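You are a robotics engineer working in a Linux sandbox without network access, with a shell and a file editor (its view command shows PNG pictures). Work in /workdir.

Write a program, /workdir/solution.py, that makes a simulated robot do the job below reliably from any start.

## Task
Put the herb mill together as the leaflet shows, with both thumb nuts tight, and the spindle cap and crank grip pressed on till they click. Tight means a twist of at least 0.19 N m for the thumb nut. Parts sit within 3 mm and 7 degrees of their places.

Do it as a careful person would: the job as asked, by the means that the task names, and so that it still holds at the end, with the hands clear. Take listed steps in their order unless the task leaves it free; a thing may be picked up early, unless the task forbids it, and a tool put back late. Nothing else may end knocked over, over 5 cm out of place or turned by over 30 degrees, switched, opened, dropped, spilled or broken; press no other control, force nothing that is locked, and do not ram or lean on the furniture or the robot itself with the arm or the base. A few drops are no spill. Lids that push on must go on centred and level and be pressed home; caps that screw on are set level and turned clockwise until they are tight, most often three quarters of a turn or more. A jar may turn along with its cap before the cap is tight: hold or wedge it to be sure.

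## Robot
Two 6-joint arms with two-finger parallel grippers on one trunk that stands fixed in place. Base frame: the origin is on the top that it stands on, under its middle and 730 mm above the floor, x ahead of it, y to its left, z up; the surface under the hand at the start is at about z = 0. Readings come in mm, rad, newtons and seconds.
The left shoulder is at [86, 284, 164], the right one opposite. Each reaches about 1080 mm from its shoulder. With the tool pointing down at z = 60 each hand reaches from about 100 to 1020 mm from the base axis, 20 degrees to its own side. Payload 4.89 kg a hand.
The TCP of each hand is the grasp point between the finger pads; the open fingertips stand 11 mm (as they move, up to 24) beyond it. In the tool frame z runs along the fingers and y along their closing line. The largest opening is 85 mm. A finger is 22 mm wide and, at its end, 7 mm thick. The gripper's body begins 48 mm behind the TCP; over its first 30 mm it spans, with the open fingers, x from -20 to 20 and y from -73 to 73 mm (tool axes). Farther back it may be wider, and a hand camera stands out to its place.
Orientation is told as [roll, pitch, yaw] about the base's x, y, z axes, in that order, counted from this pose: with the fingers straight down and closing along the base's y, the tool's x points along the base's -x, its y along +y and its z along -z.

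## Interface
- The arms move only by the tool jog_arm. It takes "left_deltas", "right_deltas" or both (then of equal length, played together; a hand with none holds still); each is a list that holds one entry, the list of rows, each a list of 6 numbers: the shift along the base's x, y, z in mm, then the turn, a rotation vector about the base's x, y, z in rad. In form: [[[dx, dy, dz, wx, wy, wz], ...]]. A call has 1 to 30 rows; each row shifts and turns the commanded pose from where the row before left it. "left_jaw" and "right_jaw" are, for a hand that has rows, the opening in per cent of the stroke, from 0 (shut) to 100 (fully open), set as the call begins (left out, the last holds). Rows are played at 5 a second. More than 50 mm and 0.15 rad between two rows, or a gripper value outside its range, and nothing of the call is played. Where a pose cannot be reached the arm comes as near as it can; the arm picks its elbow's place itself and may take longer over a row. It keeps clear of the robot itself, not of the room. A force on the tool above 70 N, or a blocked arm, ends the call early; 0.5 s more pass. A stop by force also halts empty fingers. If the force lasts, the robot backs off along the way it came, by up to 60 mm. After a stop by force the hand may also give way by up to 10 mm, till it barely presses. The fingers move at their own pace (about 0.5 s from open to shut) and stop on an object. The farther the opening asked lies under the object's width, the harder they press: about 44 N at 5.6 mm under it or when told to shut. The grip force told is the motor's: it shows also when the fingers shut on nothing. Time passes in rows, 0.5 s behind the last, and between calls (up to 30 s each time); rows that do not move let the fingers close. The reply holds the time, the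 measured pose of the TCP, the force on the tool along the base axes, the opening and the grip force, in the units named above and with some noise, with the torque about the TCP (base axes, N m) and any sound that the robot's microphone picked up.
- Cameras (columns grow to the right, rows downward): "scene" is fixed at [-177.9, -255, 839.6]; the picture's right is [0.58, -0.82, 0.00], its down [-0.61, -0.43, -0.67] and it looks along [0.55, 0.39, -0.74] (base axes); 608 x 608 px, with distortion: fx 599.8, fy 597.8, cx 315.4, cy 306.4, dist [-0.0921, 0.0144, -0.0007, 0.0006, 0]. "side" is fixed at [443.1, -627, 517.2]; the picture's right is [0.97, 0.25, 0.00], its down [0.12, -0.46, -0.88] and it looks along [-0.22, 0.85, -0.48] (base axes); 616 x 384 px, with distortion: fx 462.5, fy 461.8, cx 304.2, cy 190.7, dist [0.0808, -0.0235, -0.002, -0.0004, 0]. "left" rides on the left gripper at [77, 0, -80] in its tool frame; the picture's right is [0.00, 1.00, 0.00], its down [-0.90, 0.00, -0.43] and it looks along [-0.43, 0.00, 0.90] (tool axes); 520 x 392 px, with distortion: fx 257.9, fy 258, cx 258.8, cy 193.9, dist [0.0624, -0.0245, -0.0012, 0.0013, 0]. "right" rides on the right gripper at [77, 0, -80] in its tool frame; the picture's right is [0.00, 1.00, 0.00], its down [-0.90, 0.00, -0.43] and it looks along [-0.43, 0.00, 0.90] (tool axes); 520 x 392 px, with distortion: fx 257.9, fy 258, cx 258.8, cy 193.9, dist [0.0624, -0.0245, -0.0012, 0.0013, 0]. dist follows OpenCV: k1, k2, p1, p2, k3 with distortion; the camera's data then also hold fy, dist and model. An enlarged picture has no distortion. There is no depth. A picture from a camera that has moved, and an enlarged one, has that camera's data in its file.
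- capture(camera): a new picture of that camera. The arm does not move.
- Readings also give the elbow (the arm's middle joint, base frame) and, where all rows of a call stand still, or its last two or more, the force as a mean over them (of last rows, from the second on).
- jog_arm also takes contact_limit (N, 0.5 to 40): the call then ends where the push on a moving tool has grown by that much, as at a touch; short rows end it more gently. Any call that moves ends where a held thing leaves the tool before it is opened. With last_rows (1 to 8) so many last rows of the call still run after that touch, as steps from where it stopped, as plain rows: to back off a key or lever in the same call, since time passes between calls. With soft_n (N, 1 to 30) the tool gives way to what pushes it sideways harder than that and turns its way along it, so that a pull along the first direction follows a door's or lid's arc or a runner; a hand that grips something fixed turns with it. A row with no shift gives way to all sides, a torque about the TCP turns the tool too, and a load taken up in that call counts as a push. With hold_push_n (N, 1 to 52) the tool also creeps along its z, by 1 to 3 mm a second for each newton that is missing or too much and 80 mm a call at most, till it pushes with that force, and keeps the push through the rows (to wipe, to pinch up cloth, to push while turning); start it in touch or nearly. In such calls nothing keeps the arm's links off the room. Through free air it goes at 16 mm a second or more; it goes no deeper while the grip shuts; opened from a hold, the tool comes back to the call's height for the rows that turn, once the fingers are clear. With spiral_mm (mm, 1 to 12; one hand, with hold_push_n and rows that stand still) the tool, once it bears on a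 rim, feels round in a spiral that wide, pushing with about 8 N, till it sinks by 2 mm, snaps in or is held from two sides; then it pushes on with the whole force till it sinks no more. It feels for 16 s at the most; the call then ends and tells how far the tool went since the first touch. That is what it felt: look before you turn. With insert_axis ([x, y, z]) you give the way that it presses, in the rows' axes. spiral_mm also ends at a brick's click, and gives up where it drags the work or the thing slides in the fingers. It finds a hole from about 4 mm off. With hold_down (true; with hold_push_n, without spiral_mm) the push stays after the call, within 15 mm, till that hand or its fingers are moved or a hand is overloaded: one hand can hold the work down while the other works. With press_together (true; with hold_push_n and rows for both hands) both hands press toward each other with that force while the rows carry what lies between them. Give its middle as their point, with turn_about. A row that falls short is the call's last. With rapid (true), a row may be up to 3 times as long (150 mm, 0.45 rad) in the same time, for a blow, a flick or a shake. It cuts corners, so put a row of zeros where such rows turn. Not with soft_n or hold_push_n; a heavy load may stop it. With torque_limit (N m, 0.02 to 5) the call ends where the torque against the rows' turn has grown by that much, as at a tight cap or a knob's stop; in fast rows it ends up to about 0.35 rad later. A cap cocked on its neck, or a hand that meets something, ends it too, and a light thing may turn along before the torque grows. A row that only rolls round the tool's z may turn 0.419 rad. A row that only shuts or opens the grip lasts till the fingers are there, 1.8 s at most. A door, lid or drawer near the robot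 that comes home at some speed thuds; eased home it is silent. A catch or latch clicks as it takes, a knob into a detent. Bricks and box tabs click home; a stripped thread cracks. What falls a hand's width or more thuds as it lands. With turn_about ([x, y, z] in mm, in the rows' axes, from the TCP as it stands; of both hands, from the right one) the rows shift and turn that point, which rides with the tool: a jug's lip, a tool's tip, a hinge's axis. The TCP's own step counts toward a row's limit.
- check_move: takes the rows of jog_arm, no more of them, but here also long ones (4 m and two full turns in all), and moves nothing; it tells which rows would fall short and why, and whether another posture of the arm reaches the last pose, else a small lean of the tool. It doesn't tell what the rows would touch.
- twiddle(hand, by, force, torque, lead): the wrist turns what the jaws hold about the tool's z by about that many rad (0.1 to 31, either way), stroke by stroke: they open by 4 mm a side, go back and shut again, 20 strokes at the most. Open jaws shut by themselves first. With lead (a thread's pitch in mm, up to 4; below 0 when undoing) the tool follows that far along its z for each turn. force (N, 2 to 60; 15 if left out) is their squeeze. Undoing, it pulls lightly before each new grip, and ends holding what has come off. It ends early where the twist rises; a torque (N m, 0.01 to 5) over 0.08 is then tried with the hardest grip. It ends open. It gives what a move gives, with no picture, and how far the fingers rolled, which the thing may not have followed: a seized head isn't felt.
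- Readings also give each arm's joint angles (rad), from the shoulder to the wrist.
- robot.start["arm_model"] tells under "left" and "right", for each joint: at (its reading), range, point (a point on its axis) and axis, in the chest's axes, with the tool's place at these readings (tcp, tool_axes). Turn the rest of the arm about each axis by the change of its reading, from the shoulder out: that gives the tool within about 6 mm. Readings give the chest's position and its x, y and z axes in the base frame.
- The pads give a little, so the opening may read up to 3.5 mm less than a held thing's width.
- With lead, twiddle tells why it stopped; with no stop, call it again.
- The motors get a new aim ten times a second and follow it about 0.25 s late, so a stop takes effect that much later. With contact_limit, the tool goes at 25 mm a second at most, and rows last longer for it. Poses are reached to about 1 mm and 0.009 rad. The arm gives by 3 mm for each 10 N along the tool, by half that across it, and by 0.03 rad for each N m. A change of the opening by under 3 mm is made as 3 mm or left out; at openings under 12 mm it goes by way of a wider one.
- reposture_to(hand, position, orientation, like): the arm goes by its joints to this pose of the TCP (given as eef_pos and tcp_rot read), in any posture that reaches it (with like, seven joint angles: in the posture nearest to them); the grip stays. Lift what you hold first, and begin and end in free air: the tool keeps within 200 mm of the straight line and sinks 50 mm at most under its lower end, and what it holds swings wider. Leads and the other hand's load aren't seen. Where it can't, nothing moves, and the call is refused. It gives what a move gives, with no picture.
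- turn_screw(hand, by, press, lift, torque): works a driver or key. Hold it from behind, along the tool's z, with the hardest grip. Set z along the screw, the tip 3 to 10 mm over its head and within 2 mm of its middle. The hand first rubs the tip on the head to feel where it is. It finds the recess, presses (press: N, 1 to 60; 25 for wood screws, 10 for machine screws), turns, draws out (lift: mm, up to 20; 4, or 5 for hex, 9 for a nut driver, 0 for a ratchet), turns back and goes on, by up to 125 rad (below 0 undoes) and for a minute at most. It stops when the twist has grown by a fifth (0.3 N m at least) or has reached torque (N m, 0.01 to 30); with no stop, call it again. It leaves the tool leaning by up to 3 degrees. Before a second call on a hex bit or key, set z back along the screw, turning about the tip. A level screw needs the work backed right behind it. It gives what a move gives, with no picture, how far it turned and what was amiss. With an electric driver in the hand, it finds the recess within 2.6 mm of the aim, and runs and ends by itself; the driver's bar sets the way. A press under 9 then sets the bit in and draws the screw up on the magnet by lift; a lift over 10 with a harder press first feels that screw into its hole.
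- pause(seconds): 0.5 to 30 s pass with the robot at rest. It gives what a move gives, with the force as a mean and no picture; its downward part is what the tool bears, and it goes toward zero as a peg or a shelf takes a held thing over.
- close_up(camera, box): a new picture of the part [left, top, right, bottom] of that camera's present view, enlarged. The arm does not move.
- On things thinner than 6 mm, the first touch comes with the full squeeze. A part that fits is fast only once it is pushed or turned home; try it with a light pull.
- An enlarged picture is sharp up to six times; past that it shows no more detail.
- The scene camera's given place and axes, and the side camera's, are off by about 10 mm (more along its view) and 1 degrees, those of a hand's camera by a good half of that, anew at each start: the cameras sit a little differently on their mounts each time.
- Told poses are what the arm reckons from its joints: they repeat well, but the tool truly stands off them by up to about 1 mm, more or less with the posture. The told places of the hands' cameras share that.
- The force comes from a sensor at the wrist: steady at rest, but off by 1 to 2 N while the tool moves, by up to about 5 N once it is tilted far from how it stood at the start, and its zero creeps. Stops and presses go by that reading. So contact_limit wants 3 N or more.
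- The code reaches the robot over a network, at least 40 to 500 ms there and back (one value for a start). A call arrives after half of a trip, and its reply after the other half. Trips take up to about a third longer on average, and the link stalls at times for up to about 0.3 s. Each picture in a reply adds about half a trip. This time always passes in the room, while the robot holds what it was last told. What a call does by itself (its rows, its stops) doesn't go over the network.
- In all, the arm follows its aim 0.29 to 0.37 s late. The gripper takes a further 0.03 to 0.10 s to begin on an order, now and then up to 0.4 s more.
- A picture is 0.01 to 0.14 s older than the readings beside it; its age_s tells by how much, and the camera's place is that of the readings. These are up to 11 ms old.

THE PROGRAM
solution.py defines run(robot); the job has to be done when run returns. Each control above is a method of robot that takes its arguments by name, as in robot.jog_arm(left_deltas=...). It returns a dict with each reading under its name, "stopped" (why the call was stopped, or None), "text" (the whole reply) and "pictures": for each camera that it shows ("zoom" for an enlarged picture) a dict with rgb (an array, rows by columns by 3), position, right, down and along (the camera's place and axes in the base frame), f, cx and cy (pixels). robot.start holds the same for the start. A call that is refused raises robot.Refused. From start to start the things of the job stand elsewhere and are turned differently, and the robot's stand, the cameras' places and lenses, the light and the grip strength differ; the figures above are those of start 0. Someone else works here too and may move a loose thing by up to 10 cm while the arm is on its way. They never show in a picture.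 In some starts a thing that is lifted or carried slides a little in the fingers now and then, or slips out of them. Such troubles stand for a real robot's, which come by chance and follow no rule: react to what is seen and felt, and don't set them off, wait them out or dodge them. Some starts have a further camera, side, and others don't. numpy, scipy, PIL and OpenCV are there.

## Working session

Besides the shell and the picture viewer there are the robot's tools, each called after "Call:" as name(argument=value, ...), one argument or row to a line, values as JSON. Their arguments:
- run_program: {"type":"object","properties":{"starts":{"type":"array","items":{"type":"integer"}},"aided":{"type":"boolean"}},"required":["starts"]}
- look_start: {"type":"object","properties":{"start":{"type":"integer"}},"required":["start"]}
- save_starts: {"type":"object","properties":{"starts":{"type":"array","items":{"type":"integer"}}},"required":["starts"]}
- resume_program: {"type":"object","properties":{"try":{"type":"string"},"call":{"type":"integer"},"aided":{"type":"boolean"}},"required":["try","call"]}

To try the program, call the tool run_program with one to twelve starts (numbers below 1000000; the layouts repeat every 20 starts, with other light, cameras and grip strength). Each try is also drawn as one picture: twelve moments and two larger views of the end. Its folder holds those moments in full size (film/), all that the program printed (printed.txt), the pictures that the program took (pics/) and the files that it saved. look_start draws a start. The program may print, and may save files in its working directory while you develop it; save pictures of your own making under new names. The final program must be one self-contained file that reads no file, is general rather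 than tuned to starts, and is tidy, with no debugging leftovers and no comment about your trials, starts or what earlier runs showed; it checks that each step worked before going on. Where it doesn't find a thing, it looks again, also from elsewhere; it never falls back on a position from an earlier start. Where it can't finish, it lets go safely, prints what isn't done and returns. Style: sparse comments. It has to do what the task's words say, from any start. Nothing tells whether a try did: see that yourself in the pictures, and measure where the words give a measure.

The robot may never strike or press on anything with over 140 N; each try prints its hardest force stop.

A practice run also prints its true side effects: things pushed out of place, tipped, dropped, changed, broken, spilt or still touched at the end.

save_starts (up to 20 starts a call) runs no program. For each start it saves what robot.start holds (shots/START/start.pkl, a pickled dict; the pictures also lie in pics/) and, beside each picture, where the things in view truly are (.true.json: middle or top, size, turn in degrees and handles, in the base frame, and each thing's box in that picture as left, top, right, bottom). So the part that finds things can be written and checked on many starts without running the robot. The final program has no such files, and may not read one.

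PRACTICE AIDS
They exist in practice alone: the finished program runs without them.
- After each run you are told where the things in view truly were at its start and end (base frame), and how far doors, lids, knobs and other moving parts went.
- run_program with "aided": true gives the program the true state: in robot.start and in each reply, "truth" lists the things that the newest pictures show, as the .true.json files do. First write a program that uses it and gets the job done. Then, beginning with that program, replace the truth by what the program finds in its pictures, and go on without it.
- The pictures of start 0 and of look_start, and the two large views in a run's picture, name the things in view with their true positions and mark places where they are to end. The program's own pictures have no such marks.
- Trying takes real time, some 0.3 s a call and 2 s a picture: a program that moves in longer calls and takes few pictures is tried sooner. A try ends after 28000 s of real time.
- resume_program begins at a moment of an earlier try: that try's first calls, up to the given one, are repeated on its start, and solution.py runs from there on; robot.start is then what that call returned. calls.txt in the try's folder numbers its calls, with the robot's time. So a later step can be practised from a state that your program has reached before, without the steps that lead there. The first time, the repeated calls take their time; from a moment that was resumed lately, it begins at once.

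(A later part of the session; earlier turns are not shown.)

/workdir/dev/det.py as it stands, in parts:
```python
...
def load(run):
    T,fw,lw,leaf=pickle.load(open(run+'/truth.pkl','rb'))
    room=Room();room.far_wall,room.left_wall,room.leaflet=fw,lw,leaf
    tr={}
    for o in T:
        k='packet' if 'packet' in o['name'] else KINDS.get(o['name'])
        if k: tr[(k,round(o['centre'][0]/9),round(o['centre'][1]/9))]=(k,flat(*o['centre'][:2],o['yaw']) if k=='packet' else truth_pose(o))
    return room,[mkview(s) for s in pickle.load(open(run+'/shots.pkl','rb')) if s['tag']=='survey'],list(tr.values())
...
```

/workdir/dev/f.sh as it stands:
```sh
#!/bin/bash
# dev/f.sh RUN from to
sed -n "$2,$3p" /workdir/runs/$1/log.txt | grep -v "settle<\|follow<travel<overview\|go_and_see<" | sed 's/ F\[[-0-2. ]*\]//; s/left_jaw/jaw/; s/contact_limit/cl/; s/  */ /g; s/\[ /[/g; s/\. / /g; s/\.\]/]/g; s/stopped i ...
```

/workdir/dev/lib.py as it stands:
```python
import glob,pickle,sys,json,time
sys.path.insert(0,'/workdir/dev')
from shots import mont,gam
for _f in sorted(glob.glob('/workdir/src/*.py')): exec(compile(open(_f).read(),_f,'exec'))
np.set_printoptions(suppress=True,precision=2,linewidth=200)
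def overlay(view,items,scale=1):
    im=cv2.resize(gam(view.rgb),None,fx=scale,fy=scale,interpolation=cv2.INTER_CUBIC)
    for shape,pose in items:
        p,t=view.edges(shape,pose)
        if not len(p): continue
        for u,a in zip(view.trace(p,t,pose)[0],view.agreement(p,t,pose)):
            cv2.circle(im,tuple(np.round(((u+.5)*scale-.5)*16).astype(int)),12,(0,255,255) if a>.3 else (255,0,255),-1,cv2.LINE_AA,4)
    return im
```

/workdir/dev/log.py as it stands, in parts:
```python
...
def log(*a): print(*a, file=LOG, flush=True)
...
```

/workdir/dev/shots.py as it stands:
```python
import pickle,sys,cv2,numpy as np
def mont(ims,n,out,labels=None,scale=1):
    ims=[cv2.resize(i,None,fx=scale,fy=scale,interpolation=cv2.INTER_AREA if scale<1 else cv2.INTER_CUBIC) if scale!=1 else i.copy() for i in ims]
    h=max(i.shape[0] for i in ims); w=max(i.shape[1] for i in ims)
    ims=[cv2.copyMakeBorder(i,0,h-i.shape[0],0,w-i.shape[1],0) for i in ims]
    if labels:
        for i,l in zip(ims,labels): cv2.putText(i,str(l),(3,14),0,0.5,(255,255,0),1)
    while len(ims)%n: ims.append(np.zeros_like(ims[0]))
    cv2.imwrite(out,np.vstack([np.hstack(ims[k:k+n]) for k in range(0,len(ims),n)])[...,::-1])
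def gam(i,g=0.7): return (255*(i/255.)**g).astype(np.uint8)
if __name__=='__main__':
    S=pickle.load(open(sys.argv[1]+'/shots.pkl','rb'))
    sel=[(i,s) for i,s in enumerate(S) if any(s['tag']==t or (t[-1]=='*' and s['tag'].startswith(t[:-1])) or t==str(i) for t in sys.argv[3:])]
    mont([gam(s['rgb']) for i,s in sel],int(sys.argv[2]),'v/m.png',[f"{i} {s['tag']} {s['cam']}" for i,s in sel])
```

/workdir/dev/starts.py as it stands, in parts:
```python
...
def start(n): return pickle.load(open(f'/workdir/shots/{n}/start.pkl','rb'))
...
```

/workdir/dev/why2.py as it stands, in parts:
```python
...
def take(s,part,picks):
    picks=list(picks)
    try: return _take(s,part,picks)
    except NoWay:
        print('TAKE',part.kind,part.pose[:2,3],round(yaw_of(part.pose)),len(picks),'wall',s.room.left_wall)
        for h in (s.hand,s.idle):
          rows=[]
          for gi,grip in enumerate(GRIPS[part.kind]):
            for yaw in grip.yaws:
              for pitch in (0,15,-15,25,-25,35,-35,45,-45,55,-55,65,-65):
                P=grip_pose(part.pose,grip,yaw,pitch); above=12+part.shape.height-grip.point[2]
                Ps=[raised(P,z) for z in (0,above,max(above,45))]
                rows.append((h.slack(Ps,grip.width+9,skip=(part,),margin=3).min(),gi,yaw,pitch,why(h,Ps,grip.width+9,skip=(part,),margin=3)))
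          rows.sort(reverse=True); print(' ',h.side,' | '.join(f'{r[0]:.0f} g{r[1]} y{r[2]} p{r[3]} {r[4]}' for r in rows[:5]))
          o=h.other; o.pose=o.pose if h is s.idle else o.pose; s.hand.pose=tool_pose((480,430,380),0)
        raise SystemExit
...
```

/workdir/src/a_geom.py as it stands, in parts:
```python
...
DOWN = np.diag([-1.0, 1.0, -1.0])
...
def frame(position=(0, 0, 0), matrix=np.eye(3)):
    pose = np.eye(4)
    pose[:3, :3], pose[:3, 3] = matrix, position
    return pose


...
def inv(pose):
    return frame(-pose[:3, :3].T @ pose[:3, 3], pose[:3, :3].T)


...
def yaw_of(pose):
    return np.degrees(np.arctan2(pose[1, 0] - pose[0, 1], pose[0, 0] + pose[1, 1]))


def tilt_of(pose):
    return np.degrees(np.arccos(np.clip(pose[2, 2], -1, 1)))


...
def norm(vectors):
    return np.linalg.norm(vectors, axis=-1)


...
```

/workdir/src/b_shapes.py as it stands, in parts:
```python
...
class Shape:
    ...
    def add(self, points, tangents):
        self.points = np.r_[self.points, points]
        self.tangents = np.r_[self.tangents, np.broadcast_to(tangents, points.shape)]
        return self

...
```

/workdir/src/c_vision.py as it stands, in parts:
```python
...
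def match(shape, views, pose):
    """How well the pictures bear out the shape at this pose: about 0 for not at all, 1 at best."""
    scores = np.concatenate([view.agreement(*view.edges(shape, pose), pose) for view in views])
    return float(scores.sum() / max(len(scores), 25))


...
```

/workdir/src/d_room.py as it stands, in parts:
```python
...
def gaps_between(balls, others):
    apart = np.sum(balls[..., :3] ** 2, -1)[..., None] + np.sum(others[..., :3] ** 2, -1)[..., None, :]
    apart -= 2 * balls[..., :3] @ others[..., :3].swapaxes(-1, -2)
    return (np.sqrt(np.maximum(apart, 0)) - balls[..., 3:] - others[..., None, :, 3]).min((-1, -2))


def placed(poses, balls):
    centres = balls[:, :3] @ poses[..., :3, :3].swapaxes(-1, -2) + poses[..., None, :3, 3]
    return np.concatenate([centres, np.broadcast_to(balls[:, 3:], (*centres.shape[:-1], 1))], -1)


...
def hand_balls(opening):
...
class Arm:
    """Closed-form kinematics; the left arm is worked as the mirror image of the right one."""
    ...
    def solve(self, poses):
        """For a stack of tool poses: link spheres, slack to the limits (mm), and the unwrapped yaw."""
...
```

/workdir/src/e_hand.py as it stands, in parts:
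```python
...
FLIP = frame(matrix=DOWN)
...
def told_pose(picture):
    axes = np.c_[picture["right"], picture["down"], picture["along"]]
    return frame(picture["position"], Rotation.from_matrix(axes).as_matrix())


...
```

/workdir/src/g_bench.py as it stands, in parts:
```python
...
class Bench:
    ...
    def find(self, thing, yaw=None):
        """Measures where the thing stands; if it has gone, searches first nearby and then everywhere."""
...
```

View /workdir/runs/032_start58/film.png

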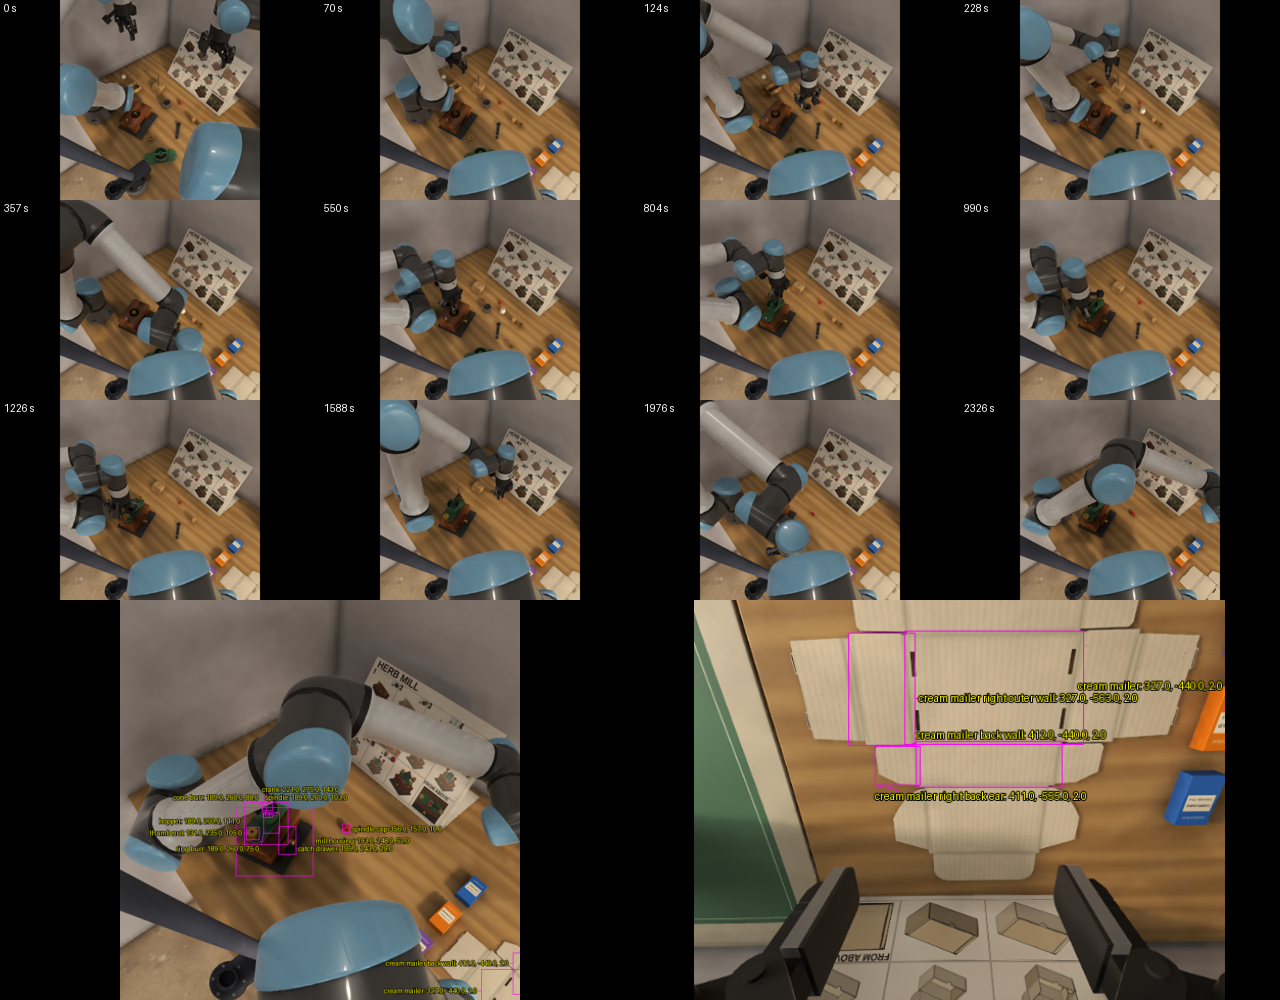

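```bash
cd /workdir; grep -h "out of reach\|CHECK\|leant" runs/032_start58/log.txt | cut -c1-420 | head -14; sed -n 1066,1073p runs/032_start58/log.txt | cut -c1-200; grep -c "out of reach\|CHECK" runs/03*/log.txt | grep -v ":0"; python3 - <<'E'
import pickle
for n in range(20):
    s=pickle.load(open(f'/workdir/shots/{n}/start.pkl','rb')); print(n,[round(a+b) for a,b in zip(s['arm_model']['left']['point'][0],s['chest position'])],end='; ')
E
```

```text
#328 t504 lower<slip_on<fit l [186.2 260.8 114.9] [  0.  -0. -82.] w14.4 g32 F[ 0. -0.  1.]  hold_push_n=6 spiral_mm=3 left hand out of reach, approached as far as the arm can: row 1, 2 (row 1: the arm would meet the robot's body; short by 0.0 mm and 0.0 rad)
#331 t518 lower<slip_on<fit l [186.2 260.8 114.9] [  0.  -0. -82.] w14.4 g32 F[-0. -0.  0.]  hold_push_n=6 spiral_mm=3 left hand out of reach, approached as far as the arm can: row 1, 2 (row 1: the arm would meet the robot's body; short by 0.0 mm and 0.0 rad)
#346 t550 lower<slip_on<fit l [186.5 261.2 119. ] [  0.  -1. -82.] w14.1 g32 F[-0. -0.  0.]  hold_push_n=6 spiral_mm=3 left hand out of reach, approached as far as the arm can: row 1, 2 (row 1: the arm would meet the robot's body; short by 0.0 mm and 0.0 rad)
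#574 CHECK way_to<travel<approach left hand would fall short: row 15 (row 15: the arm would meet the robot's body; short by 8.0 mm and 0.0 rad; no clear posture reaches the last pose from here; it does with the tool turned by [0.157, 
#582 t975 lower<screw_on<fit l [130.1 237.5 128.2] [   0.   -0. -142.] w24.7 g32 F[-2. -2.  0.]  hold_push_n=6 spiral_mm=3 left hand out of reach, approached as far as the arm can: row 1, 2 (row 1: the arm would meet the robot's body; short by 0.0 mm and 0.0 rad)
#584 t977 regrip<screw_on<fit l [130.6 238.4 128. ] [   0.   -0. -142.] w31.5 g0 F[-0.  0.  1.]   left hand out of reach, approached as far as the arm can: row 1 (row 1: the arm would meet the robot's body; short by 0.0 mm and 0.14 rad)
#588 t984 regrip<screw_on<fit l [130.3 237.1 128.1] [   0.    0. -144.] w31.2 g0 F[-0.  0.  1.]   left hand out of reach, approached as far as the arm can: row 7 (row 7: the arm would meet the robot's body; short by 0.0 mm and 0.087 rad)
#592 t992 regrip<screw_on<fit l [129.6 237.8 128.2] [   0.    0. -146.] w30.8 g0 F[-0.  0.  0.]   left hand out of reach, approached as far as the arm can: row 7 (row 7: the arm would meet the robot's body; short by 0.0 mm and 0.122 rad)
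#596 t1000 regrip<screw_on<fit l [130.8 237.7 127.3] [   0.   -0. -145.] w31.2 g0 F[-0.  0.  0.]   left hand out of reach, approached as far as the arm can: row 7 (row 7: the arm would meet the robot's body; short by 0.0 mm and 0.105 rad)
#600 t1007 regrip<screw_on<fit l [129.8 237.4 128.1] [  -0.   -0. -144.] w30.8 g0 F[-0.  0.  0.]   left hand out of reach, approached as far as the arm can: row 7 (row 7: the arm would meet the robot's body; short by 0.0 mm and 0.087 rad)
#604 t1015 regrip<screw_on<fit l [129.7 237.  127.8] [   0.    0. -144.] w31.2 g0 F[-0.  0.  0.]   left hand out of reach, approached as far as the arm can: row 7 (row 7: the arm would meet the robot's body; short by 0.0 mm and 0.087 rad)
#608 t1022 regrip<screw_on<fit l [130.4 238.2 128.3] [  -0.    0. -144.] w31.2 g0 F[-0.  0.  0.]   left hand out of reach, approached as far as the arm can: row 7 (row 7: the arm would meet the robot's body; short by 0.0 mm and 0.087 rad)
#612 t1029 regrip<screw_on<fit l [130.8 236.8 126.9] [  -0.    0. -145.] w30.8 g0 F[0. 0. 0.]   left hand out of reach, approached as far as the arm can: row 7 (row 7: the arm would meet the robot's body; short by 0.0 mm and 0.105 rad)
#616 t1037 regrip<screw_on<fit l [130.4 237.9 129. ] [   0.   -0. -147.] w31.2 g0 F[-1.  1.  0.]   left hand out of reach, approached as far as the arm can: row 7 (row 7: the arm would meet the robot's body; short by 0.0 mm and 0.14 rad)
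#913 t1508 settle<take<lift l [408.   64.2  34.1] [ 0. -0. -1.] w42.2 g0 F[-0.  0.  1.]   
#914 t1510 settle<take<lift l [408.   64.3  34. ] [-0.  0.  0.] w42.2 g0 F[-0. -0.  1.]   
#915 t1511 set_opening<take<lift l [408.   64.2  34. ] [-0.  0.  0.] w25.1 g32 F[-0.  0.  1.]  left_jaw=0 
#916 t1512 rise<lift<fetch l [407.8  64.1  73.5] [-0.  0.  0.] w25.1 g32 F[0. 0. 0.]   
      TRUTH grip [408.0, 65.0, 56.0] yaw -33.0 tilt 1 z [40.0, 72.0]
   fit202 check_hold<lift grip q0.49 d[0.5 0.2 0.7 0.  0.  0. ] at [407.9  64.3  40.4] yaw -0.0
   fit203 check_hold<lift grip q0.53 d[ 0.   0.2 11.3  0.   0.   0. ] at [407.4  64.3  40.9] yaw -0.0
#919 t1516 follow<travel<approach l [251.9 288.4 207.8] [-0. -0. -8.] w25.1 g32 F[0. 0. 0.]   the left upper arm leant on something, up to 29 N | stopped in row 14 (left hand): the arm was blocked (up
runs/030_start1/log.txt:1
runs/030_start8/log.txt:1
runs/031_start17/log.txt:1
runs/031_start35/log.txt:4
runs/031_start53/log.txt:1
runs/032_start58/log.txt:61
0 [60, 420, 164]; 1 [60, 420, 164]; 2 [60, 420, 164]; 3 [60, 420, 164]; 4 [60, 420, 164]; 5 [60, 420, 164]; 6 [60, 420, 164]; 7 [60, 420, 164]; 8 [60, 420, 164]; 9 [60, 420, 164]; 10 [60, 420, 164]; 11 [60, 420, 164]; 12 [60, 420, 164]; 13 [60, 420, 164]; 14 [60, 420, 164]; 15 [60, 420, 164]; 16 [60, 420, 164]; 17 [60, 420, 164]; 18 [60, 420, 164]; 19 [60, 420, 164]; 
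```

```bash
cd /workdir/dev; cat > sc1.py <<'E'
from lib import *
import re
arm=Arm((60,420,164)); rows=[]
for f in glob.glob('/workdir/runs/03*/log.txt')+glob.glob('/workdir/runs/029*/log.txt'):
    for l in open(f):
        m=re.match(r'#(\d+) t\d+ (\S+) l \[([^\]]*)\] \[([^\]]*)\] w(\S+)',l)
        if m:
            P=frame(np.array(m[3].split(),float),Rotation.from_euler('xyz',np.array(m[4].split(),float),degrees=True).as_matrix()@DOWN)
            if norm(P[:2,3]-(60,420))<330 or 'out of reach' in l or 'leant' in l: rows.append((f[14:25],m[1],P,float(m[5]),'out of reach' in l or 'leant' in l,l))
out=[]
for f,n,P,w,bad,l in rows:
    links,lim,_=arm.solve(P[None]); h=placed(P,hand_balls(w))[None]
    g=[gaps_between(h,links[:,a:b])[0] for a,b in ((0,4),(4,7),(7,16),(16,20),(20,30))]
    out.append((min(g),f,n,P[:3,3].round(),round(yaw_of(P@FLIP)),round(tilt_of(P@FLIP)),np.round(g),round(lim[0]),bad,l))
out.sort(key=lambda r:r[0]); seen=set()
for r in out:
    key=(r[1],tuple(r[3]//8),r[4]//10,r[8])
    if key in seen: continue
    seen.add(key)
    if r[8] or r[0]<22: print(f'{r[0]:.0f}',*r[1:9],r[9][r[9].find('(row'):][:70] if r[8] else '')
E
python3 sc1.py; grep -h "CHECK" ../runs/03[01]*/log.txt | cut -c1-220
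```

```text
7 032_start58 800 [129. 237. 138.] 0 0 [ 70.   7.  55. 371. 111.] 30 True (row 6: the arm would meet the robot's body; short by 4.0 mm and 0.0 r
7 032_start58 801 [129. 237. 138.] 0 0 [ 70.   7.  55. 371. 111.] 30 False 
7 032_start58 784 [130. 237. 137.] -1 0 [ 71.   7.  55. 371. 111.] 31 False 
10 031_start11 101 [237. 386.  69.] -2 14 [ 37.  10.  76. 394. 102.] 32 False 
13 032_start31 119 [238. 385.  69.] -2 15 [ 40.  13.  77. 393. 102.] 36 False 
15 031_start11 99 [236. 386.  30.] -2 15 [ 39.  15.  88. 414. 102.] 3 False 
16 032_start24 681 [324. 287. 154.] -176 84 [124.  16.  55. 323. 153.] 67 False 
16 032_start31 125 [237. 385.  29.] -2 15 [ 40.  16.  89. 414. 102.] 3 False 
16 032_start58 344 [186. 261. 119.] -82 1 [ 57.  16.  79. 411. 112.] 34 False 
16 032_start58 346 [186. 261. 119.] -82 1 [ 57.  16.  79. 411. 112.] 34 True (row 1: the arm would meet the robot's body; short by 0.0 mm and 0.0 r
17 032_start58 665 [130. 238. 127.] -144 0 [ 64.  17.  80. 407. 111.] 30 False 
17 032_start58 585 [131. 238. 128.] -142 0 [ 65.  17.  80. 407. 111.] 30 False 
18 032_start58 584 [131. 238. 128.] -142 0 [ 65.  18.  79. 406. 111.] 30 True (row 1: the arm would meet the robot's body; short by 0.0 mm and 0.14 
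18 031_start17 89 [124. 225.  60.] -25 20 [ 89.  18.  68. 388. 112.] 52 False 
18 032_start31 154 [245. 351.  69.] 1 15 [ 60.  18.  74. 392. 106.] 46 False 
18 032_start24 684 [322. 313. 157.] -176 84 [121.  18.  54. 317. 150.] 74 False 
18 032_start58 664 [130. 238. 127.] -144 0 [ 65.  18.  81. 407. 111.] 30 True (row 7: the arm would meet the robot's body; short by 0.0 mm and 0.087
19 032_start58 377 [186. 261. 110.] -82 0 [ 56.  19.  84. 414. 111.] 37 False 
19 032_start58 715 [129. 237. 138.] 46 0 [ 72.  19.  76. 401. 111.] 31 False 
20 032_start31 185 [162. 225.  47.] 15 25 [ 96.  20.  75. 392. 123.] 37 False 
20 032_start58 730 [130. 238. 137.] 44 0 [ 72.  20.  77. 401. 111.] 30 True (row 6: the arm would meet the robot's body; short by 0.0 mm and 0.052
20 032_start58 759 [131. 238. 141.] 39 0 [ 68.  20.  80. 404. 111.] 31 False 
20 031_start11 154 [162. 224.  47.] 15 25 [ 97.  20.  76. 393. 123.] 37 False 
21 032_start31 189 [162. 225.  66.] 15 25 [ 95.  21.  71. 382. 123.] 51 False 
21 031_start17 93 [ 92. 239.  54.] -31 35 [ 83.  21.  61. 371. 111.] 74 False 
21 032_start58 683 [130. 237. 157.] 0 0 [ 78.  21.  60. 364. 111.] 30 False 
21 032_start58 576 [130. 238. 136.] -142 0 [ 68.  21.  80. 404. 111.] 30 False 
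21 031_start11 161 [162. 224.  66.] 15 25 [ 96.  21.  71. 382. 123.] 50 False 
21 032_start58 802 [129. 238. 137.] 39 0 [ 69.  21.  79. 402. 111.] 30 True (row 6: the arm would meet the robot's body; short by 0.0 mm and 0.14 
21 032_start58 813 [130. 237. 137.] 16 0 [ 66.  21.  72. 384. 111.] 31 False 
22 032_start34 566 [127. 223. 215.] 10 35 [ 94.  22.  57. 291. 124.] 102 False 
22 030_start1/ 59 [216. 254. 101.] -25 0 [ 70.  22.  78. 401. 111.] 40 False 
22 032_start27 675 [125. 220. 215.] 10 35 [ 95.  22.  58. 292. 125.] 103 False 
22 032_start31 153 [245. 351.  30.] 1 15 [ 61.  22.  87. 413. 106.] 17 False 
58 032_start58 926 [252. 290. 170.] -8 0 [101.  58.  90. 373. 111.] 67 True 

81 032_start25 66 [269. 323.  73.] -45 25 [110. 104. 153. 399.  81.] 104 True 

85 032_start58 919 [252. 288. 208.] -8 0 [123.  85. 105. 360. 111.] 68 True 

#57 CHECK way_to<travel<go_and_see left hand would fall short: row 9 (row 9: the arm would meet the robot's body; short by 4.0 mm and 0.017 rad; no clear posture reaches the last pose from here; it does with the tool tur
#562 CHECK way_to<travel<pinch_on left hand would fall short: row 14, 15 (row 14: the arm would meet the robot's body; short by 3.0 mm and 0.052 rad; another posture of the arm reaches the last pose)
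#68 CHECK way_to<travel<go_and_see left hand would fall short: row 13 (row 13: the arm would meet the robot's body; short by 6.0 mm and 0.0 rad; no clear posture reaches the last pose from here; it does with the tool tur
#577 CHECK way_to<take<lift left hand would fall short: row 3, 4, 5, 6, 7, 8 (row 3: the arm would meet the other arm; short by 10.0 mm and 0.105 rad; another posture of the arm reaches the last pose)
#578 CHECK way_to<take<lift left hand would fall short: row 19 (row 19: the arm would meet the other arm; short by 2.0 mm and 0.07 rad; another posture of the arm reaches the last pose)
#579 CHECK way_to<take<lift left hand would fall short: row 3, 4, 5, 6, 7, 8 (row 3: the arm would meet the other arm; short by 10.0 mm and 0.105 rad; another posture of the arm reaches the last pose)
#580 CHECK way_to<take<lift left hand would fall short: row 19 (row 19: the arm would meet the other arm; short by 2.0 mm and 0.07 rad; another posture of the arm reaches the last pose)
#612 CHECK way_to<travel<go_and_see left hand would fall short: row 13, 14, 15, 16, 17 (row 13: the arm would meet the other arm; short by 5.0 mm and 0.122 rad; another posture of the arm reaches the last pose)
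```

Call:
save_starts(
  starts=[22,27,28,38,58],
)

```text
shots/22: start.pkl, pics/000_scene.true.json, pics/000_right.true.json, pics/000_left.true.json, pics/000_side.true.json
shots/27: start.pkl, pics/000_scene.true.json, pics/000_right.true.json, pics/000_left.true.json, pics/000_side.true.json
shots/28: start.pkl, pics/000_scene.true.json, pics/000_right.true.json, pics/000_left.true.json, pics/000_side.true.json
shots/38: start.pkl, pics/000_scene.true.json, pics/000_right.true.json, pics/000_left.true.json, pics/000_side.true.json
shots/58: start.pkl, pics/000_scene.true.json, pics/000_right.true.json, pics/000_left.true.json, pics/000_side.true.json
```

```bash
cd /workdir; sed -n 1073,1100p runs/032_start58/log.txt | cut -c1-330 | grep -v settle; grep -h "leant\|out of reach" runs/032_start25/log.txt | cut -c1-330; python3 - <<'E'
import sys; sys.path.insert(0,'/workdir/dev')
from lib import *
for n in (0,22,27,28,38,58):
    s=pickle.load(open(f'/workdir/shots/{n}/start.pkl','rb'))
    P=frame(s['left_eef_pos'],Rotation.from_euler('xyz',s['left_tcp_rot']).as_matrix()@DOWN); M=inv(P)@told_pose(s['pictures']['left'])
    print(n,np.add(s['arm_model']['left']['point'][0],s['chest position']),M[:3,3],M[:3,2],s['pictures']['left']['f'],s['pictures']['left']['rgb'].shape,list(s['pictures']))
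E
```

```text
#919 t1516 follow<travel<approach l [251.9 288.4 207.8] [-0. -0. -8.] w25.1 g32 F[0. 0. 0.]   the left upper arm leant on something, up to 29 N | stopped in row 14 (left hand): the arm was blocked (upper arm on something outside); the commanded pose is now the measured one
      TRUTH housing [193.0, 248.0, 52.0] yaw 23.0 tilt 0 z [0.0, 104.0]
      TRUTH drawer [195.0, 243.0, 29.0] yaw 23.0 tilt 0 z [10.0, 48.0]
      TRUTH spindle [189.0, 260.0, 103.0] yaw -65.0 tilt 1 z [48.0, 157.0]
      TRUTH spring [189.0, 259.0, 72.0] yaw -57.0 tilt 1 z [66.0, 78.0]
      TRUTH cone [188.0, 260.0, 88.0] yaw -176.0 tilt 1 z [78.0, 98.0]
      TRUTH hopper [189.0, 260.0, 111.0] yaw 23.0 tilt 0 z [90.0, 132.0]
      TRUTH crank [221.0, 275.0, 143.0] yaw 25.0 tilt 4 z [131.0, 156.0]
      TRUTH nut [131.0, 235.0, 105.0] yaw -174.0 tilt 0 z [94.0, 116.0]
      TRUTH nut [245.0, 284.0, 105.0] yaw -162.0 tilt 0 z [94.0, 116.0]
      TRUTH grip [251.0, 288.0, 191.0] yaw -40.0 tilt 2 z [175.0, 207.0]
!! slip_on: the left hand did not get through
!! pinch_on: the left hand did not get through
#920 t1518 rise<back_off<fit l [252.1 288.4 207.8] [-0. -0. -8.] w25.1 g32 F[ 0. -0.  0.]   
== pinch_on grip
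== slip_on grip
#922 t1520 follow<travel<approach l [252.  289.2 194.3] [-0.  0. -8.] w25.1 g32 F[0. 0. 0.]   
      TRUTH grip [251.0, 290.0, 177.0] yaw -40.0 tilt 2 z [161.0, 193.0]
   fit204 check_hold<approach grip q0.52 d[-0.4 -0.   0.4  0.   0.   0. ] at [251.3 289.7 161.6] yaw -7.7
   fit205 check_hold<approach grip q0.59 d[-0.8 -0.  11.   0.   0.   0. ] at [251.  289.7 162.2] yaw -7.7
   fit206 check_mill<approach housing q0.85 d[ 2.3 -0.7  0.   0.   0.   0.6] at [187.4 260.1   0. ] yaw 22.9
#926 t1524 lower<slip_on<pinch_on l [252.4 290.4 170.3] [-0.  0. -8.] w25.5 g32 F[0. 0. 3.]  contact_limit=4 the left upper arm leant on something, up to 20 N
      TRUTH ring [189.0, 260.0, 75.0] yaw -78.0 tilt 0 z [60.0, 90.0]
      TRUTH crank [219.0, 274.0, 141.0] yaw 25.0 tilt 9 z [125.0, 157.0]
      TRUTH grip [252.0, 290.0, 154.0] yaw -40.0 tilt 3 z [137.0, 170.0]
#927 t1526 set_opening<let_go<slip_on l [252.2 290.  169.8] [ 0.  1. -8.] w37.2 g0 F[-0.  0.  1.]  left_jaw=44.1 the left upper arm leant on something, up to 9 N
      TRUTH grip [255.0, 290.0, 152.0] yaw -40.0 tilt 5 z [135.0, 169.0]
#66 t115 follow<travel<set_down l [268.7 322.8  72.9] [  0.  25. -45.] w4.1 g37 F[ 1.  1. -1.]   the left upper arm leant on something, up to 7 N
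0 [ 60.1 420.1 163.9] [ 76.1   -0.34 -79.7 ] [-0.43  0.    0.9 ] 257.9 (392, 520, 3) ['scene', 'right', 'left', 'side']
22 [ 59.8 420.  164. ] [ 76.74  -0.4  -78.35] [-0.43  0.    0.9 ] 257.9 (392, 520, 3) ['scene', 'right', 'left', 'side']
27 [ 60. 420. 164.] [ 79.7  -1.2 -79.2] [-0.43 -0.    0.9 ] 257.9 (392, 520, 3) ['scene', 'right', 'left', 'side']
28 [ 59.9 420.1 163.8] [ 74.6   -0.15 -74.1 ] [-0.43 -0.    0.9 ] 257.9 (392, 520, 3) ['scene', 'right', 'left', 'side']
38 [ 60.1 420.2 164. ] [ 77.52   0.5  -80.28] [-0.43  0.    0.9 ] 257.9 (392, 520, 3) ['scene', 'right', 'left', 'side']
58 [ 59.8 420.  164.1] [ 76.46  -0.83 -80.15] [-0.43 -0.    0.9 ] 257.9 (392, 520, 3) ['scene', 'right', 'left', 'side']
```

```bash
cd /workdir; dev/f.sh 032_start58 220 237 190; echo; grep -n "^==\|^!!" runs/032_start31/log.txt | sed -n 4,32p | tr '\n' ' '; grep -h "check_hold.* drawer" runs/03*/log.txt | awk 'NR%2==1' | sed 's/.*drawer q//; s/ at .*//' | tr -d '[]d' | awk '{printf "%s/%s/%s  ", $1,$3,$7}'
```

```text
== slide_in drawer
#191 t308 follow<travel<go_and_see l [320.2 393.3 114.3] [-0 20 -90] w84.7 g0 jaw=100 
 fit56 inspect<see drawer q0.89 d[-0.6 -0.5 0 0 0 -0.6] at [319.9 409.9 0 ] yaw -0.7
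#195 t312 follow<take<lift l [319.9 422.7 70.4] [0 0 -91] w71.8 g0 jaw=84 
 fit57 take<lift drawer q0.82 d[-0.1 0.9 0 0 0 0.1] at [319.8 410.8 0 ] yaw -0.6
#197 t315 take<lift<fetch l [319.9 422.9 30.4] [0 0 -91] w71.8 g0 cl=7 
#198 t317 set_opening<take<lift l [319.9 422.9 30.5] [0 0 -91] w55.9 g31 jaw=0 
#199 t318 rise<lift<fetch l [319.3 422.4 70.6] [0 0 -91] w55.9 g31 
 TRUTH drawer [320.0, 436.0, 59.0] yaw -1.0 tilt 0 z [40.0, 78.0]
 fit58 check_hold<lift drawer q0.73 d[-0 1.1 0.3 0 0 -0.1] at [319.3 410.5 40.4] yaw -0.9
 fit59 check_hold<lift drawer q0.73 d[-0 1.2 10.3 0.2 -0 -0.1] at [319.3 410.6 40.4] yaw -0.9
#202 t324 follow<travel<approach l [235.3 141.5 62.9] [-0 0 -68] w55.9 g31 
 TRUTH drawer [230.0, 155.0, 51.0] yaw 22.0 tilt 0 z [32.0, 71.0]
 fit60 check_hold<approach drawer q0.65 d[0.3 -0.5 -0.2 -0 0 1.5] at [240 130 32.8] yaw 23.7
 fit61 check_hold<approach drawer q0.68 d[-0.2 -0.6 9.6 0.7 0 -0.2] at [239.6 129.7 32.7] yaw 22.1
 fit62 check_mill<approach housing q0.76 d[0.9 -1 0 0 0 -0.1] at [188 258.3 0 ] yaw 22.4

101:== bring_out ring 110:== set_down  120:== bring_out crank 132:== set_down  142:== bring_out drawer 154:== set_down  162:!! bring_out: the drawer has shifted in the fingers 163:!! clear_site: the drawer has shifted in the fingers 165:== clear_site  172:== choose_site  177:== bring_out drawer 189:== set_down  199:== bring_out cap 211:== set_down  221:== bring_out spring 230:== set_down  240:== bring_out grip 252:== set_down  259:== slide_in drawer 278:== set_down  285:!! slide_in: the drawer has shifted in the fingers 287:== slide_in drawer 291:== bring_out drawer 303:== set_down  321:!! slide_in: the drawer slipped out of the fingers 323:== slide_in drawer 365:== is_seated drawer 374:== slip_on spindle 397:== is_seated spindle 0.80/0.4/0.1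  0.84/-0./0.1  0.77/0.7/0.  0.80/-0.1/0.  0.70/0.6/-0.2  0.71/0.3/-0.1  0.70/-0.2/-0.1  0.66/0.5/-0.1  0.72/0.1/-0.1  0.70/0.1/-0.  0.74/-0.1/-0.1  0.76/-0.4/-0.1  0.81/0.7/-0.  0.88/0.1/-0.1  0.80/0./-0.1  0.81/-0.1/0.1  0.66/-0.4/0.1  0.71/0.5/-0.2  0.78/-0.7/0.2  0.74/0.3/0.2  0.74/-0./-0.3  0.73/-0.2/-0.2  0.38/0.4/-1.5  0.73/0.2/0.2  0.65/0.7/0.2  0.69/-0.2/-0.  0.74/-0.3/0.5  0.81/1.1/-0.2  0.70/-0.2/0.2  0.90/0.1/0.6  0.73/0.7/0.  0.75/0.2/-0.  0.87/0.3/0.4  0.82/0.9/0.2  0.78/-0.1/-0.2  0.68/0.7/-0.2  0.69/-0./0.4  0.73/-0.1/0.8  0.69/-1./-0.1  0.74/0.7/-0.1  0.71/0.7/-0.1  0.74/-1.1/0.1  0.68/0.1/-0.1  0.82/0.2/-0.1  0.75/0.7/-0.  0.85/0.1/0.1  0.82/1.3/-0.1  0.85/-0./0.1  0.69/-1.2/-0.3  0.75/0.1/-0.3  0.77/0./0.2  0.73/0.4/0.1  0.79/-0.2/-0.  0.73/0.2/0.2  0.77/0.6/-0.1  0.83/0.1/0.1  0.87/-0.1/0.1  0.85/0.7/-0.  0.62/1.1/0.  0.69/0.5/0.2  0.71/-0.9/-0.2  0.62/-2.3/0.4  0.76/0.5/-0.1  0.73/-0./-0.2  0.71/0.1/0.1  0.62/-1.3/0.4  0.67/-0.2/-0.3  0.69/-0.9/0.  0.62/-0.7/0.1  0.70/-0.1/-0.4  0.78/0.1/-0.1  0.75/0.9/-0.2  0.76/-0.1/0.2  0.33/-1.3/0.5  0.71/-1.2/0.1  0.61/0.3/0.4  0.49/1.5/-0.9  0.59/1.3/0.1  0.67/-0.4/-0.7  0.72/-0.1/0.1  0.89/0.4/0.3  0.74/0.4/-0.  0.81/-0.9/-0.  0.70/0.2/-0.1  0.64/-0.4/-0.  0.68/1.1/-0.2  0.66/0.1/0.2  0.66/1./0.9  0.73/1.1/-0.1  0.65/-0.5/1.5  0.66/0.8/-0.1  0.66/0.6/0.1  0.66/0.3/0.2  0.69/0.1/-0.4  0.74/-1.7/0.2  0.78/1.1/-0.1  
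```

```bash
cd /workdir; dev/f.sh 032_start31 143 161 150; echo ...; dev/f.sh 032_start31 264 285 150; echo ...; dev/f.sh 032_start31 311 322 150
```

```text
#119 t165 follow<take<lift l [237.6 384.8 69.4] [0 15 -2] w72.2 g0 jaw=84 
 fit55 take<lift drawer q0.71 d[-0.1 -0.6 0 0 0 0.2] at [166.8 387.5 0 ] yaw -91.7
#121 t168 take<lift<bring_out l [237.8 384.9 30.1] [0 15 -2] w72.2 g0 cl=7 
#125 t173 set_opening<take<lift l [237.4 385.1 29.4] [-0 15 -2] w55.9 g27 jaw=0 
#126 t175 rise<lift<bring_out l [237.8 384.6 69.4] [-0 15 -2] w55.9 g27 F[1 -5 -4] 
 TRUTH drawer [193.0, 385.0, 47.0] yaw -91.0 tilt 15 z [15.0, 79.0]
 fit56 check_hold<lift drawer q0.33 d[0.9 -1.3 0.1 0 0 0.5] at [166.1 384.9 40.1] yaw -90.9
 fit57 check_hold<lift drawer q0.55 d[0.4 1 -14.4 4 -0 0.5] at [168.5 385.3 15.6] yaw -90.8
== set_down 
#129 t178 follow<travel<set_down l [242.7 349.8 81.1] [-0 19 -1] w55.9 g27 
 TRUTH drawer [197.0, 350.0, 62.0] yaw -90.0 tilt 10 z [34.0, 90.0]
#130 t181 set_down<check_hold<lift l [242.6 349.9 46.3] [-0 19 -1] w55.9 g27 cl=4 
 TRUTH drawer [197.0, 350.0, 27.0] yaw -90.0 tilt 10 z [-1.0, 56.0]
#131 t182 set_opening<let_go<set_down l [242.7 349.9 46.3] [-0 19 -1] w68.5 g0 jaw=79.9 
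 TRUTH drawer [201.0, 350.0, 19.0] yaw -89.0 tilt 0 z [0.0, 38.0]
#132 t184 rise<set_down<check_hold l [242.4 349.9 76.4] [-0 19 -1] w68.5 g0 
...
 fit77 take<lift drawer q0.65 d[-0.4 0.5 0 0 0 0.6] at [229.6 230.8 0 ] yaw -45.3
#222 t309 take<lift<fetch l [239.5 239.5 30.4] [0 -0 44] w71.0 g0 cl=7 
#226 t314 set_opening<take<lift l [239.4 239.5 30.5] [0 -0 44] w55.9 g27 jaw=0 
#227 t315 rise<lift<fetch l [239 239.6 69.7] [0 -0 44] w55.9 g27 
 TRUTH drawer [248.0, 249.0, 58.0] yaw -45.0 tilt 0 z [39.0, 77.0]
 fit78 check_hold<lift drawer q0.61 d[0.2 0.3 -0 -0 -0 0.4] at [229.4 230.2 39.6] yaw -45.5
 fit79 check_hold<lift drawer q0.66 d[0.2 0.8 9.6 0.3 0 0.4] at [229.8 230.6 39.2] yaw -45.5
#230 t321 follow<travel<approach l [317.9 -1.4 62.5] [-0 -0 73] w55.9 g27 
 TRUTH drawer [322.0, 12.0, 49.0] yaw -17.0 tilt 4 z [26.0, 71.0]
 fit80 check_hold<approach drawer q0.49 d[0.2 1.5 -0 -0 0 -0.9] at [314.6 -12.6 32.3] yaw -17.4
 fit81 check_hold<approach drawer q0.72 d[-0 -1.2 10.1 -4.1 0 0 ] at [313.6 -15.1 32.4] yaw -16.4
== set_down 
#233 t327 follow<travel<set_down l [251.7 269.1 63.9] [0 -4 135] w55.9 g27 
 TRUTH drawer [242.0, 279.0, 47.0] yaw 45.0 tilt 3 z [26.0, 69.0]
#234 t330 set_down<check_hold<approach l [252.5 268.6 34.2] [0 -4 135] w55.9 g26 cl=4  TOUCH
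 TRUTH drawer [242.0, 279.0, 19.0] yaw 45.0 tilt 0 z [0.0, 38.0]
#235 t332 set_opening<let_go<set_down l [252.5 268.6 34.2] [0 -4 135] w68.5 g0 jaw=79.9 
#236 t334 rise<set_down<check_hold l [251 268.8 64.5] [0 -4 135] w68.5 g0 
!! slide_in: the drawer has shifted in the fingers
...
 fit86 inspect<see drawer q0.77 d[-0.2 -0.5 0 0 0 0.2] at [290.8 259.8 0 ] yaw 45.4
#262 t372 follow<take<lift l [281.3 269.7 68.7] [0 0 135] w72.2 g0 jaw=84 
 fit87 take<lift drawer q0.75 d[-0.4 0.5 0 0 0 -0.1] at [290.2 259.8 0 ] yaw 45.2
#264 t374 take<lift<fetch l [281.5 269.5 29.4] [0 0 135] w72.2 g0 cl=7 
#268 t380 set_opening<take<lift l [281.4 269.4 29.5] [-0 -0 135] w55.9 g27 jaw=0 
#269 t381 rise<lift<fetch l [281.3 269.5 69.4] [-0 -0 135] w6.3 g4  the held thing left the tool; the commanded pose is now the measured one
!! slide_in: the drawer slipped out of the fingers
#270 t383 rise<back_off<fit l [281.2 269.5 69.3] [-0 -0 135] w0.0 g22 
```

```bash
cd /workdir; grep -n "^==\|^!!" runs/032_start73/log.txt | sed -n 2,34p | tr '\n' ' '; echo; grep -n "slide_housing<\|TRUTH housing\| -> " runs/032_start73/log.txt | cut -c1-150 | head -24; for s in 73 26; do grep "tighten" runs/032_start$s/log.txt | sed 's/.* g\([0-9]*\) .*M\([-0-9.]*\).*/\1:\2/' | tr '\n' ' '; echo; done
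```

```text
42:== clear_site  49:== choose_site  55:== bring_out ring 67:== set_down  77:== bring_out drawer 86:== set_down  96:== bring_out cone 106:== set_down  116:== bring_out spring 126:== set_down  133:== slide_housing  153:== clear_site  160:== choose_site  162:== slide_housing  180:== clear_site  187:== choose_site  192:== bring_out spring 203:== set_down  210:== slide_housing  225:== clear_site  232:== choose_site  234:== slide_in drawer 241:!! slide_in: the drawer is no longer where it was 243:== slide_in drawer 277:== is_seated drawer 286:== slip_on spindle 313:== is_seated spindle 322:== slip_on spring 350:== is_seated spring 360:== slip_on cone 385:== is_seated cone 395:== slip_on ring 419:== is_seated ring 
2:      TRUTH housing [142.0, 128.0, 52.0] yaw 167.0 tilt 0 z [0.0, 104.0]
50:   -> [-143.5   90.6    0.     0.     0.    -0. ]
139:#122 t168 take<slide_housing<clear_site l [145.5 110.8  84.4] [  0.  25. -43.] w25.5 g0 F[-0. -1.  2.]  contact_limit=7 
144:#127 t180 slide_housing<clear_site<run l [206.5  50.4  83.7] [  0.  25. -43.] w16.5 g22 F[-5.  7.  3.]  contact_limit=25 
145:      TRUTH housing [200.0, 72.0, 52.0] yaw 161.0 tilt 0 z [0.0, 104.0]
146:#128 t183 slide_housing<clear_site<run l [228.9  27.4  84.6] [  0.  25. -43.] w16.5 g22 F[ 6. -5.  0.]  contact_limit=25 stopped in row 13 (left h
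147:      TRUTH housing [222.0, 49.0, 52.0] yaw 161.0 tilt 0 z [0.0, 104.0]
149:#130 t186 rise<slide_housing<clear_site l [228.3  28.5 134.1] [  0.  25. -42.] w24.5 g0 F[ 1.  0. -0.]   
161:   -> [-49.8  33.5   0.    0.    0.   -0. ]
168:#150 t203 take<slide_housing<clear_site l [218.3  38.5  85.2] [  0.   0. -49.] w26.0 g0 F[0. 0. 0.]  contact_limit=7 
173:#155 t212 slide_housing<clear_site<run l [253.4  -9.4  83.9] [  0.   0. -49.] w16.5 g22 F[-2.  4.  0.]  contact_limit=25 
174:      TRUTH housing [255.0, 7.0, 52.0] yaw 153.0 tilt 0 z [0.0, 104.0]
176:#157 t216 rise<slide_housing<clear_site l [253.6  -9.7 135.6] [  0.   0. -49.] w24.5 g0 F[ 1.  0. -0.]   
188:   -> [-16.1   5.4   0.    0.    0.    0. ]
216:#195 t256 take<slide_housing<clear_site l [248.9  -3.8  86.1] [  0.   0. -56.] w26.0 g0 F[0. 0. 0.]  contact_limit=7 
218:#197 t260 slide_housing<clear_site<run l [259.8 -14.3  84.7] [ -0.   0. -56.] w17.2 g21 F[-5.  4.  0.]  contact_limit=25 
219:      TRUTH housing [264.0, -1.0, 52.0] yaw 152.0 tilt 0 z [0.0, 104.0]
221:#199 t263 rise<slide_housing<clear_site l [261.4 -15.6 135.4] [ -0.  -0. -56.] w25.2 g0 F[ 0.  0. -0.]   
233:   -> [ 0.  0.  0.  0.  0. -0.]
285:   -> True
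321:   -> True
359:   -> True
394:   -> True
428:   -> True
22:0.09 22:0.14 22:0.18 22:0.13 21:0.17 22:0.12 22:0.14 22:0.07 22:0.03 22:-0.02 22:0.11 22:0.17 22:0.12 22:0.14 22:0.12 21:0.08 22:0.05 22:0.00 21:0.13 22:0.18 22:0.13 22:0.11 22:0.08 22:0.10 22:0.05 22:0.01 22:0.04 22:0.12 22:0.13 22:0.11 22:0.04 22:0.08 22:0.09 22:0.08 22:0.12 22:0.15 22:0.23 22:0.13 22:0.12 22:0.12 22:0.08 22:0.06 21:-0.04 21:0.15 22:0.20 22:0.16 22:0.14 21:0.08 21:0.11 22:0.06 22:0.06 22:0.11 22:0.15 22:0.12 23:0.11 22:0.08 22:0.08 22:0.06 22:0.12 22:0.11 21:0.18 22:0.14 22:0.07 22:0.11 
24:0.04 23:0.05 24:0.10 24:0.10 24:0.11 24:0.11 24:0.11 24:0.24 24:0.16 24:0.11 24:0.12 24:0.09 24:0.03 24:0.14 24:0.20 24:0.19 23:0.15 24:0.14 24:0.09 24:0.09 24:0.03 24:0.15 24:0.25 24:0.16 24:0.19 24:0.10 24:0.11 24:0.09 24:0.01 24:0.13 24:0.16 24:0.12 24:0.10 24:0.05 24:0.05 24:0.06 23:0.10 23:0.13 24:0.15 24:0.12 23:0.18 24:0.20 24:0.15 23:0.15 24:0.12 24:0.11 24:0.09 24:0.00 24:0.19 24:0.19 24:0.11 24:0.13 23:0.09 23:0.11 24:0.04 24:0.06 24:0.12 23:0.12 24:0.15 24:0.17 24:0.05 24:0.06 24:0.06 24:0.14 
```

```bash
cd /workdir; grep -n "screw_on\|TRUTH nut" runs/032_start73/log.txt | grep -v "tighten" | sed -n 1,200p | awk 'NR<4 || /torque|tight|stopped|rise/' | cut -c1-210 | head -22; grep -n "tighten" runs/032_start73/log.txt | sed -n '1p;32p' | cut -c1-140; awk '/tighten/{c++} c>=1&&c<=33&&/TRUTH nut/' runs/032_start73/log.txt
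```

```text
10:      TRUTH nut [385.0, -138.0, 11.0] yaw 74.0 tilt 0 z [0.0, 22.0]
11:      TRUTH nut [404.0, -13.0, 11.0] yaw -16.0 tilt 0 z [0.0, 22.0]
464:== screw_on nut
481:#435 t531 lower<screw_on<fit l [202.7  16.3 128.2] [  0.   0. -28.] w24.0 g21 F[0. 0. 1.]  contact_limit=4 stopped in row 5 (left hand): TOUCH
486:#439 t545 screw_on<fit<run l [202.9  16.6 127.4] [   0.   -0. -123.] w24.8 g22 F[ 1. -0. -2.]  torque_limit=0.11 
488:#440 t548 screw_on<fit<run l [202.9  16.4 127.1] [  0.  -0. 142.] w24.8 g23 F[ 0. -0. -3.]  torque_limit=0.11 
494:#445 t568 screw_on<fit<run l [202.7  16.7 127.3] [   0.    0. -123.] w24.8 g22 F[4. 2. 0.]  torque_limit=0.11 
496:#446 t572 screw_on<fit<run l [202.9  16.2 127. ] [  0.   0. 142.] w24.8 g22 F[ 1.  0. -0.]  torque_limit=0.11 
502:#451 t593 screw_on<fit<run l [202.6  16.5 127.2] [   0.    0. -123.] w24.8 g22 F[ 1. -0. -3.]  torque_limit=0.11 
504:#452 t596 screw_on<fit<run l [202.7  16.1 127. ] [  0.   0. 142.] w24.8 g22 F[ 1.  0. -3.]  torque_limit=0.11 
510:#457 t618 screw_on<fit<run l [202.7  16.2 127.6] [   0.    0. -123.] w24.8 g22 F[0. 0. 0.]  torque_limit=0.11 
512:#458 t621 screw_on<fit<run l [202.7  16.6 127.4] [  0.   0. 142.] w24.8 g21 F[ 1.  0. -4.]  torque_limit=0.11 
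518:#463 t642 screw_on<fit<run l [202.7  16.4 127.1] [  -0.    0. -123.] w24.8 g22 F[ 1. -0.  0.]  torque_limit=0.11 
520:#464 t646 screw_on<fit<run l [202.7  16.5 126.9] [ -0.  -0. 142.] w24.8 g21 F[ 1. -0. -3.]  torque_limit=0.11 
526:#469 t667 screw_on<fit<run l [203.   16.8 127.1] [  -0.   -0. -123.] w24.8 g22 F[ 1. -0. -2.]  torque_limit=0.11 
528:#470 t670 screw_on<fit<run l [203.   16.5 126.8] [  0.   0. 143.] w24.8 g22 F[ 0.  0. -3.]  torque_limit=0.11 
534:#475 t689 screw_on<fit<run l [202.6  16.8 127.4] [  0.  -0. -74.] w24.8 g22 F[0. 0. 0.]  torque_limit=0.11 stopped in row 25 (left hand): the torque grew by the amount asked; the commanded pose is now the m
577:#512 t750 rise<screw_on<fit l [202.7  17.  167. ] [  0.  -0. -15.] w31.2 g0 F[0. 0. 0.]   
606:#539 t773 lower<screw_on<fit l [312.7 -40.6 127.7] [ -0.   0. -12.] w24.8 g22 F[ 0. -0. -2.]  contact_limit=4 stopped in row 5 (left hand): TOUCH
611:#543 t787 screw_on<fit<run l [312.7 -40.5 127.5] [  -0.    0. -118.] w24.5 g22 F[ 1. -0. -3.]  torque_limit=0.11 
613:#544 t790 screw_on<fit<run l [312.8 -40.7 127.2] [  0.   0. 148.] w24.5 g21 F[ 1. -0. -4.]  torque_limit=0.11 
619:#549 t811 screw_on<fit<run l [312.4 -40.4 127.2] [   0.   -0. -118.] w24.5 g22 F[ 1. -0. -2.]  torque_limit=0.11 
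539:#479 t699 tighten<screw_on<fit l [202.5  16.9 127.1] [ -0.   0. 109.] w24.0 g22 F[ 0. -0.  0.] M0.09  
575:#510 t747 tighten<screw_on<fit l [202.8  16.5 127.7] [  0.  -0. -15.] w24.8 g22 F[ 0. -0.  0.] M0.08  
      TRUTH nut [203.0, 16.0, 105.0] yaw -27.0 tilt 0 z [94.0, 116.0]
      TRUTH nut [203.0, 16.0, 105.0] yaw -30.0 tilt 0 z [94.0, 116.0]
      TRUTH nut [203.0, 16.0, 105.0] yaw -33.0 tilt 0 z [94.0, 116.0]
      TRUTH nut [203.0, 16.0, 105.0] yaw -36.0 tilt 0 z [94.0, 116.0]
      TRUTH nut [203.0, 16.0, 105.0] yaw -39.0 tilt 0 z [94.0, 116.0]
      TRUTH nut [385.0, -137.0, 51.0] yaw 75.0 tilt 0 z [40.0, 62.0]
      TRUTH nut [312.0, -40.0, 121.0] yaw 77.0 tilt 0 z [110.0, 132.0]
      TRUTH nut [313.0, -41.0, 111.0] yaw 77.0 tilt 0 z [100.0, 122.0]
      TRUTH nut [313.0, -41.0, 110.0] yaw -159.0 tilt 0 z [99.0, 121.0]
      TRUTH nut [313.0, -41.0, 110.0] yaw 106.0 tilt 0 z [99.0, 121.0]
      TRUTH nut [313.0, -41.0, 109.0] yaw -130.0 tilt 0 z [98.0, 120.0]
      TRUTH nut [313.0, -41.0, 109.0] yaw 136.0 tilt 0 z [98.0, 120.0]
      TRUTH nut [313.0, -41.0, 109.0] yaw -100.0 tilt 0 z [98.0, 120.0]
      TRUTH nut [313.0, -41.0, 108.0] yaw 165.0 tilt 0 z [97.0, 119.0]
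      TRUTH nut [313.0, -41.0, 108.0] yaw -71.0 tilt 0 z [97.0, 119.0]
      TRUTH nut [313.0, -41.0, 107.0] yaw -165.0 tilt 0 z [96.0, 118.0]
      TRUTH nut [313.0, -41.0, 107.0] yaw -41.0 tilt 0 z [96.0, 118.0]
      TRUTH nut [313.0, -41.0, 106.0] yaw -136.0 tilt 0 z [95.0, 117.0]
      TRUTH nut [313.0, -41.0, 106.0] yaw -12.0 tilt 0 z [95.0, 117.0]
      TRUTH nut [313.0, -41.0, 105.0] yaw -106.0 tilt 0 z [94.0, 116.0]
      TRUTH nut [313.0, -41.0, 105.0] yaw 74.0 tilt 0 z [94.0, 116.0]
      TRUTH nut [313.0, -41.0, 105.0] yaw 71.0 tilt 0 z [94.0, 116.0]
```

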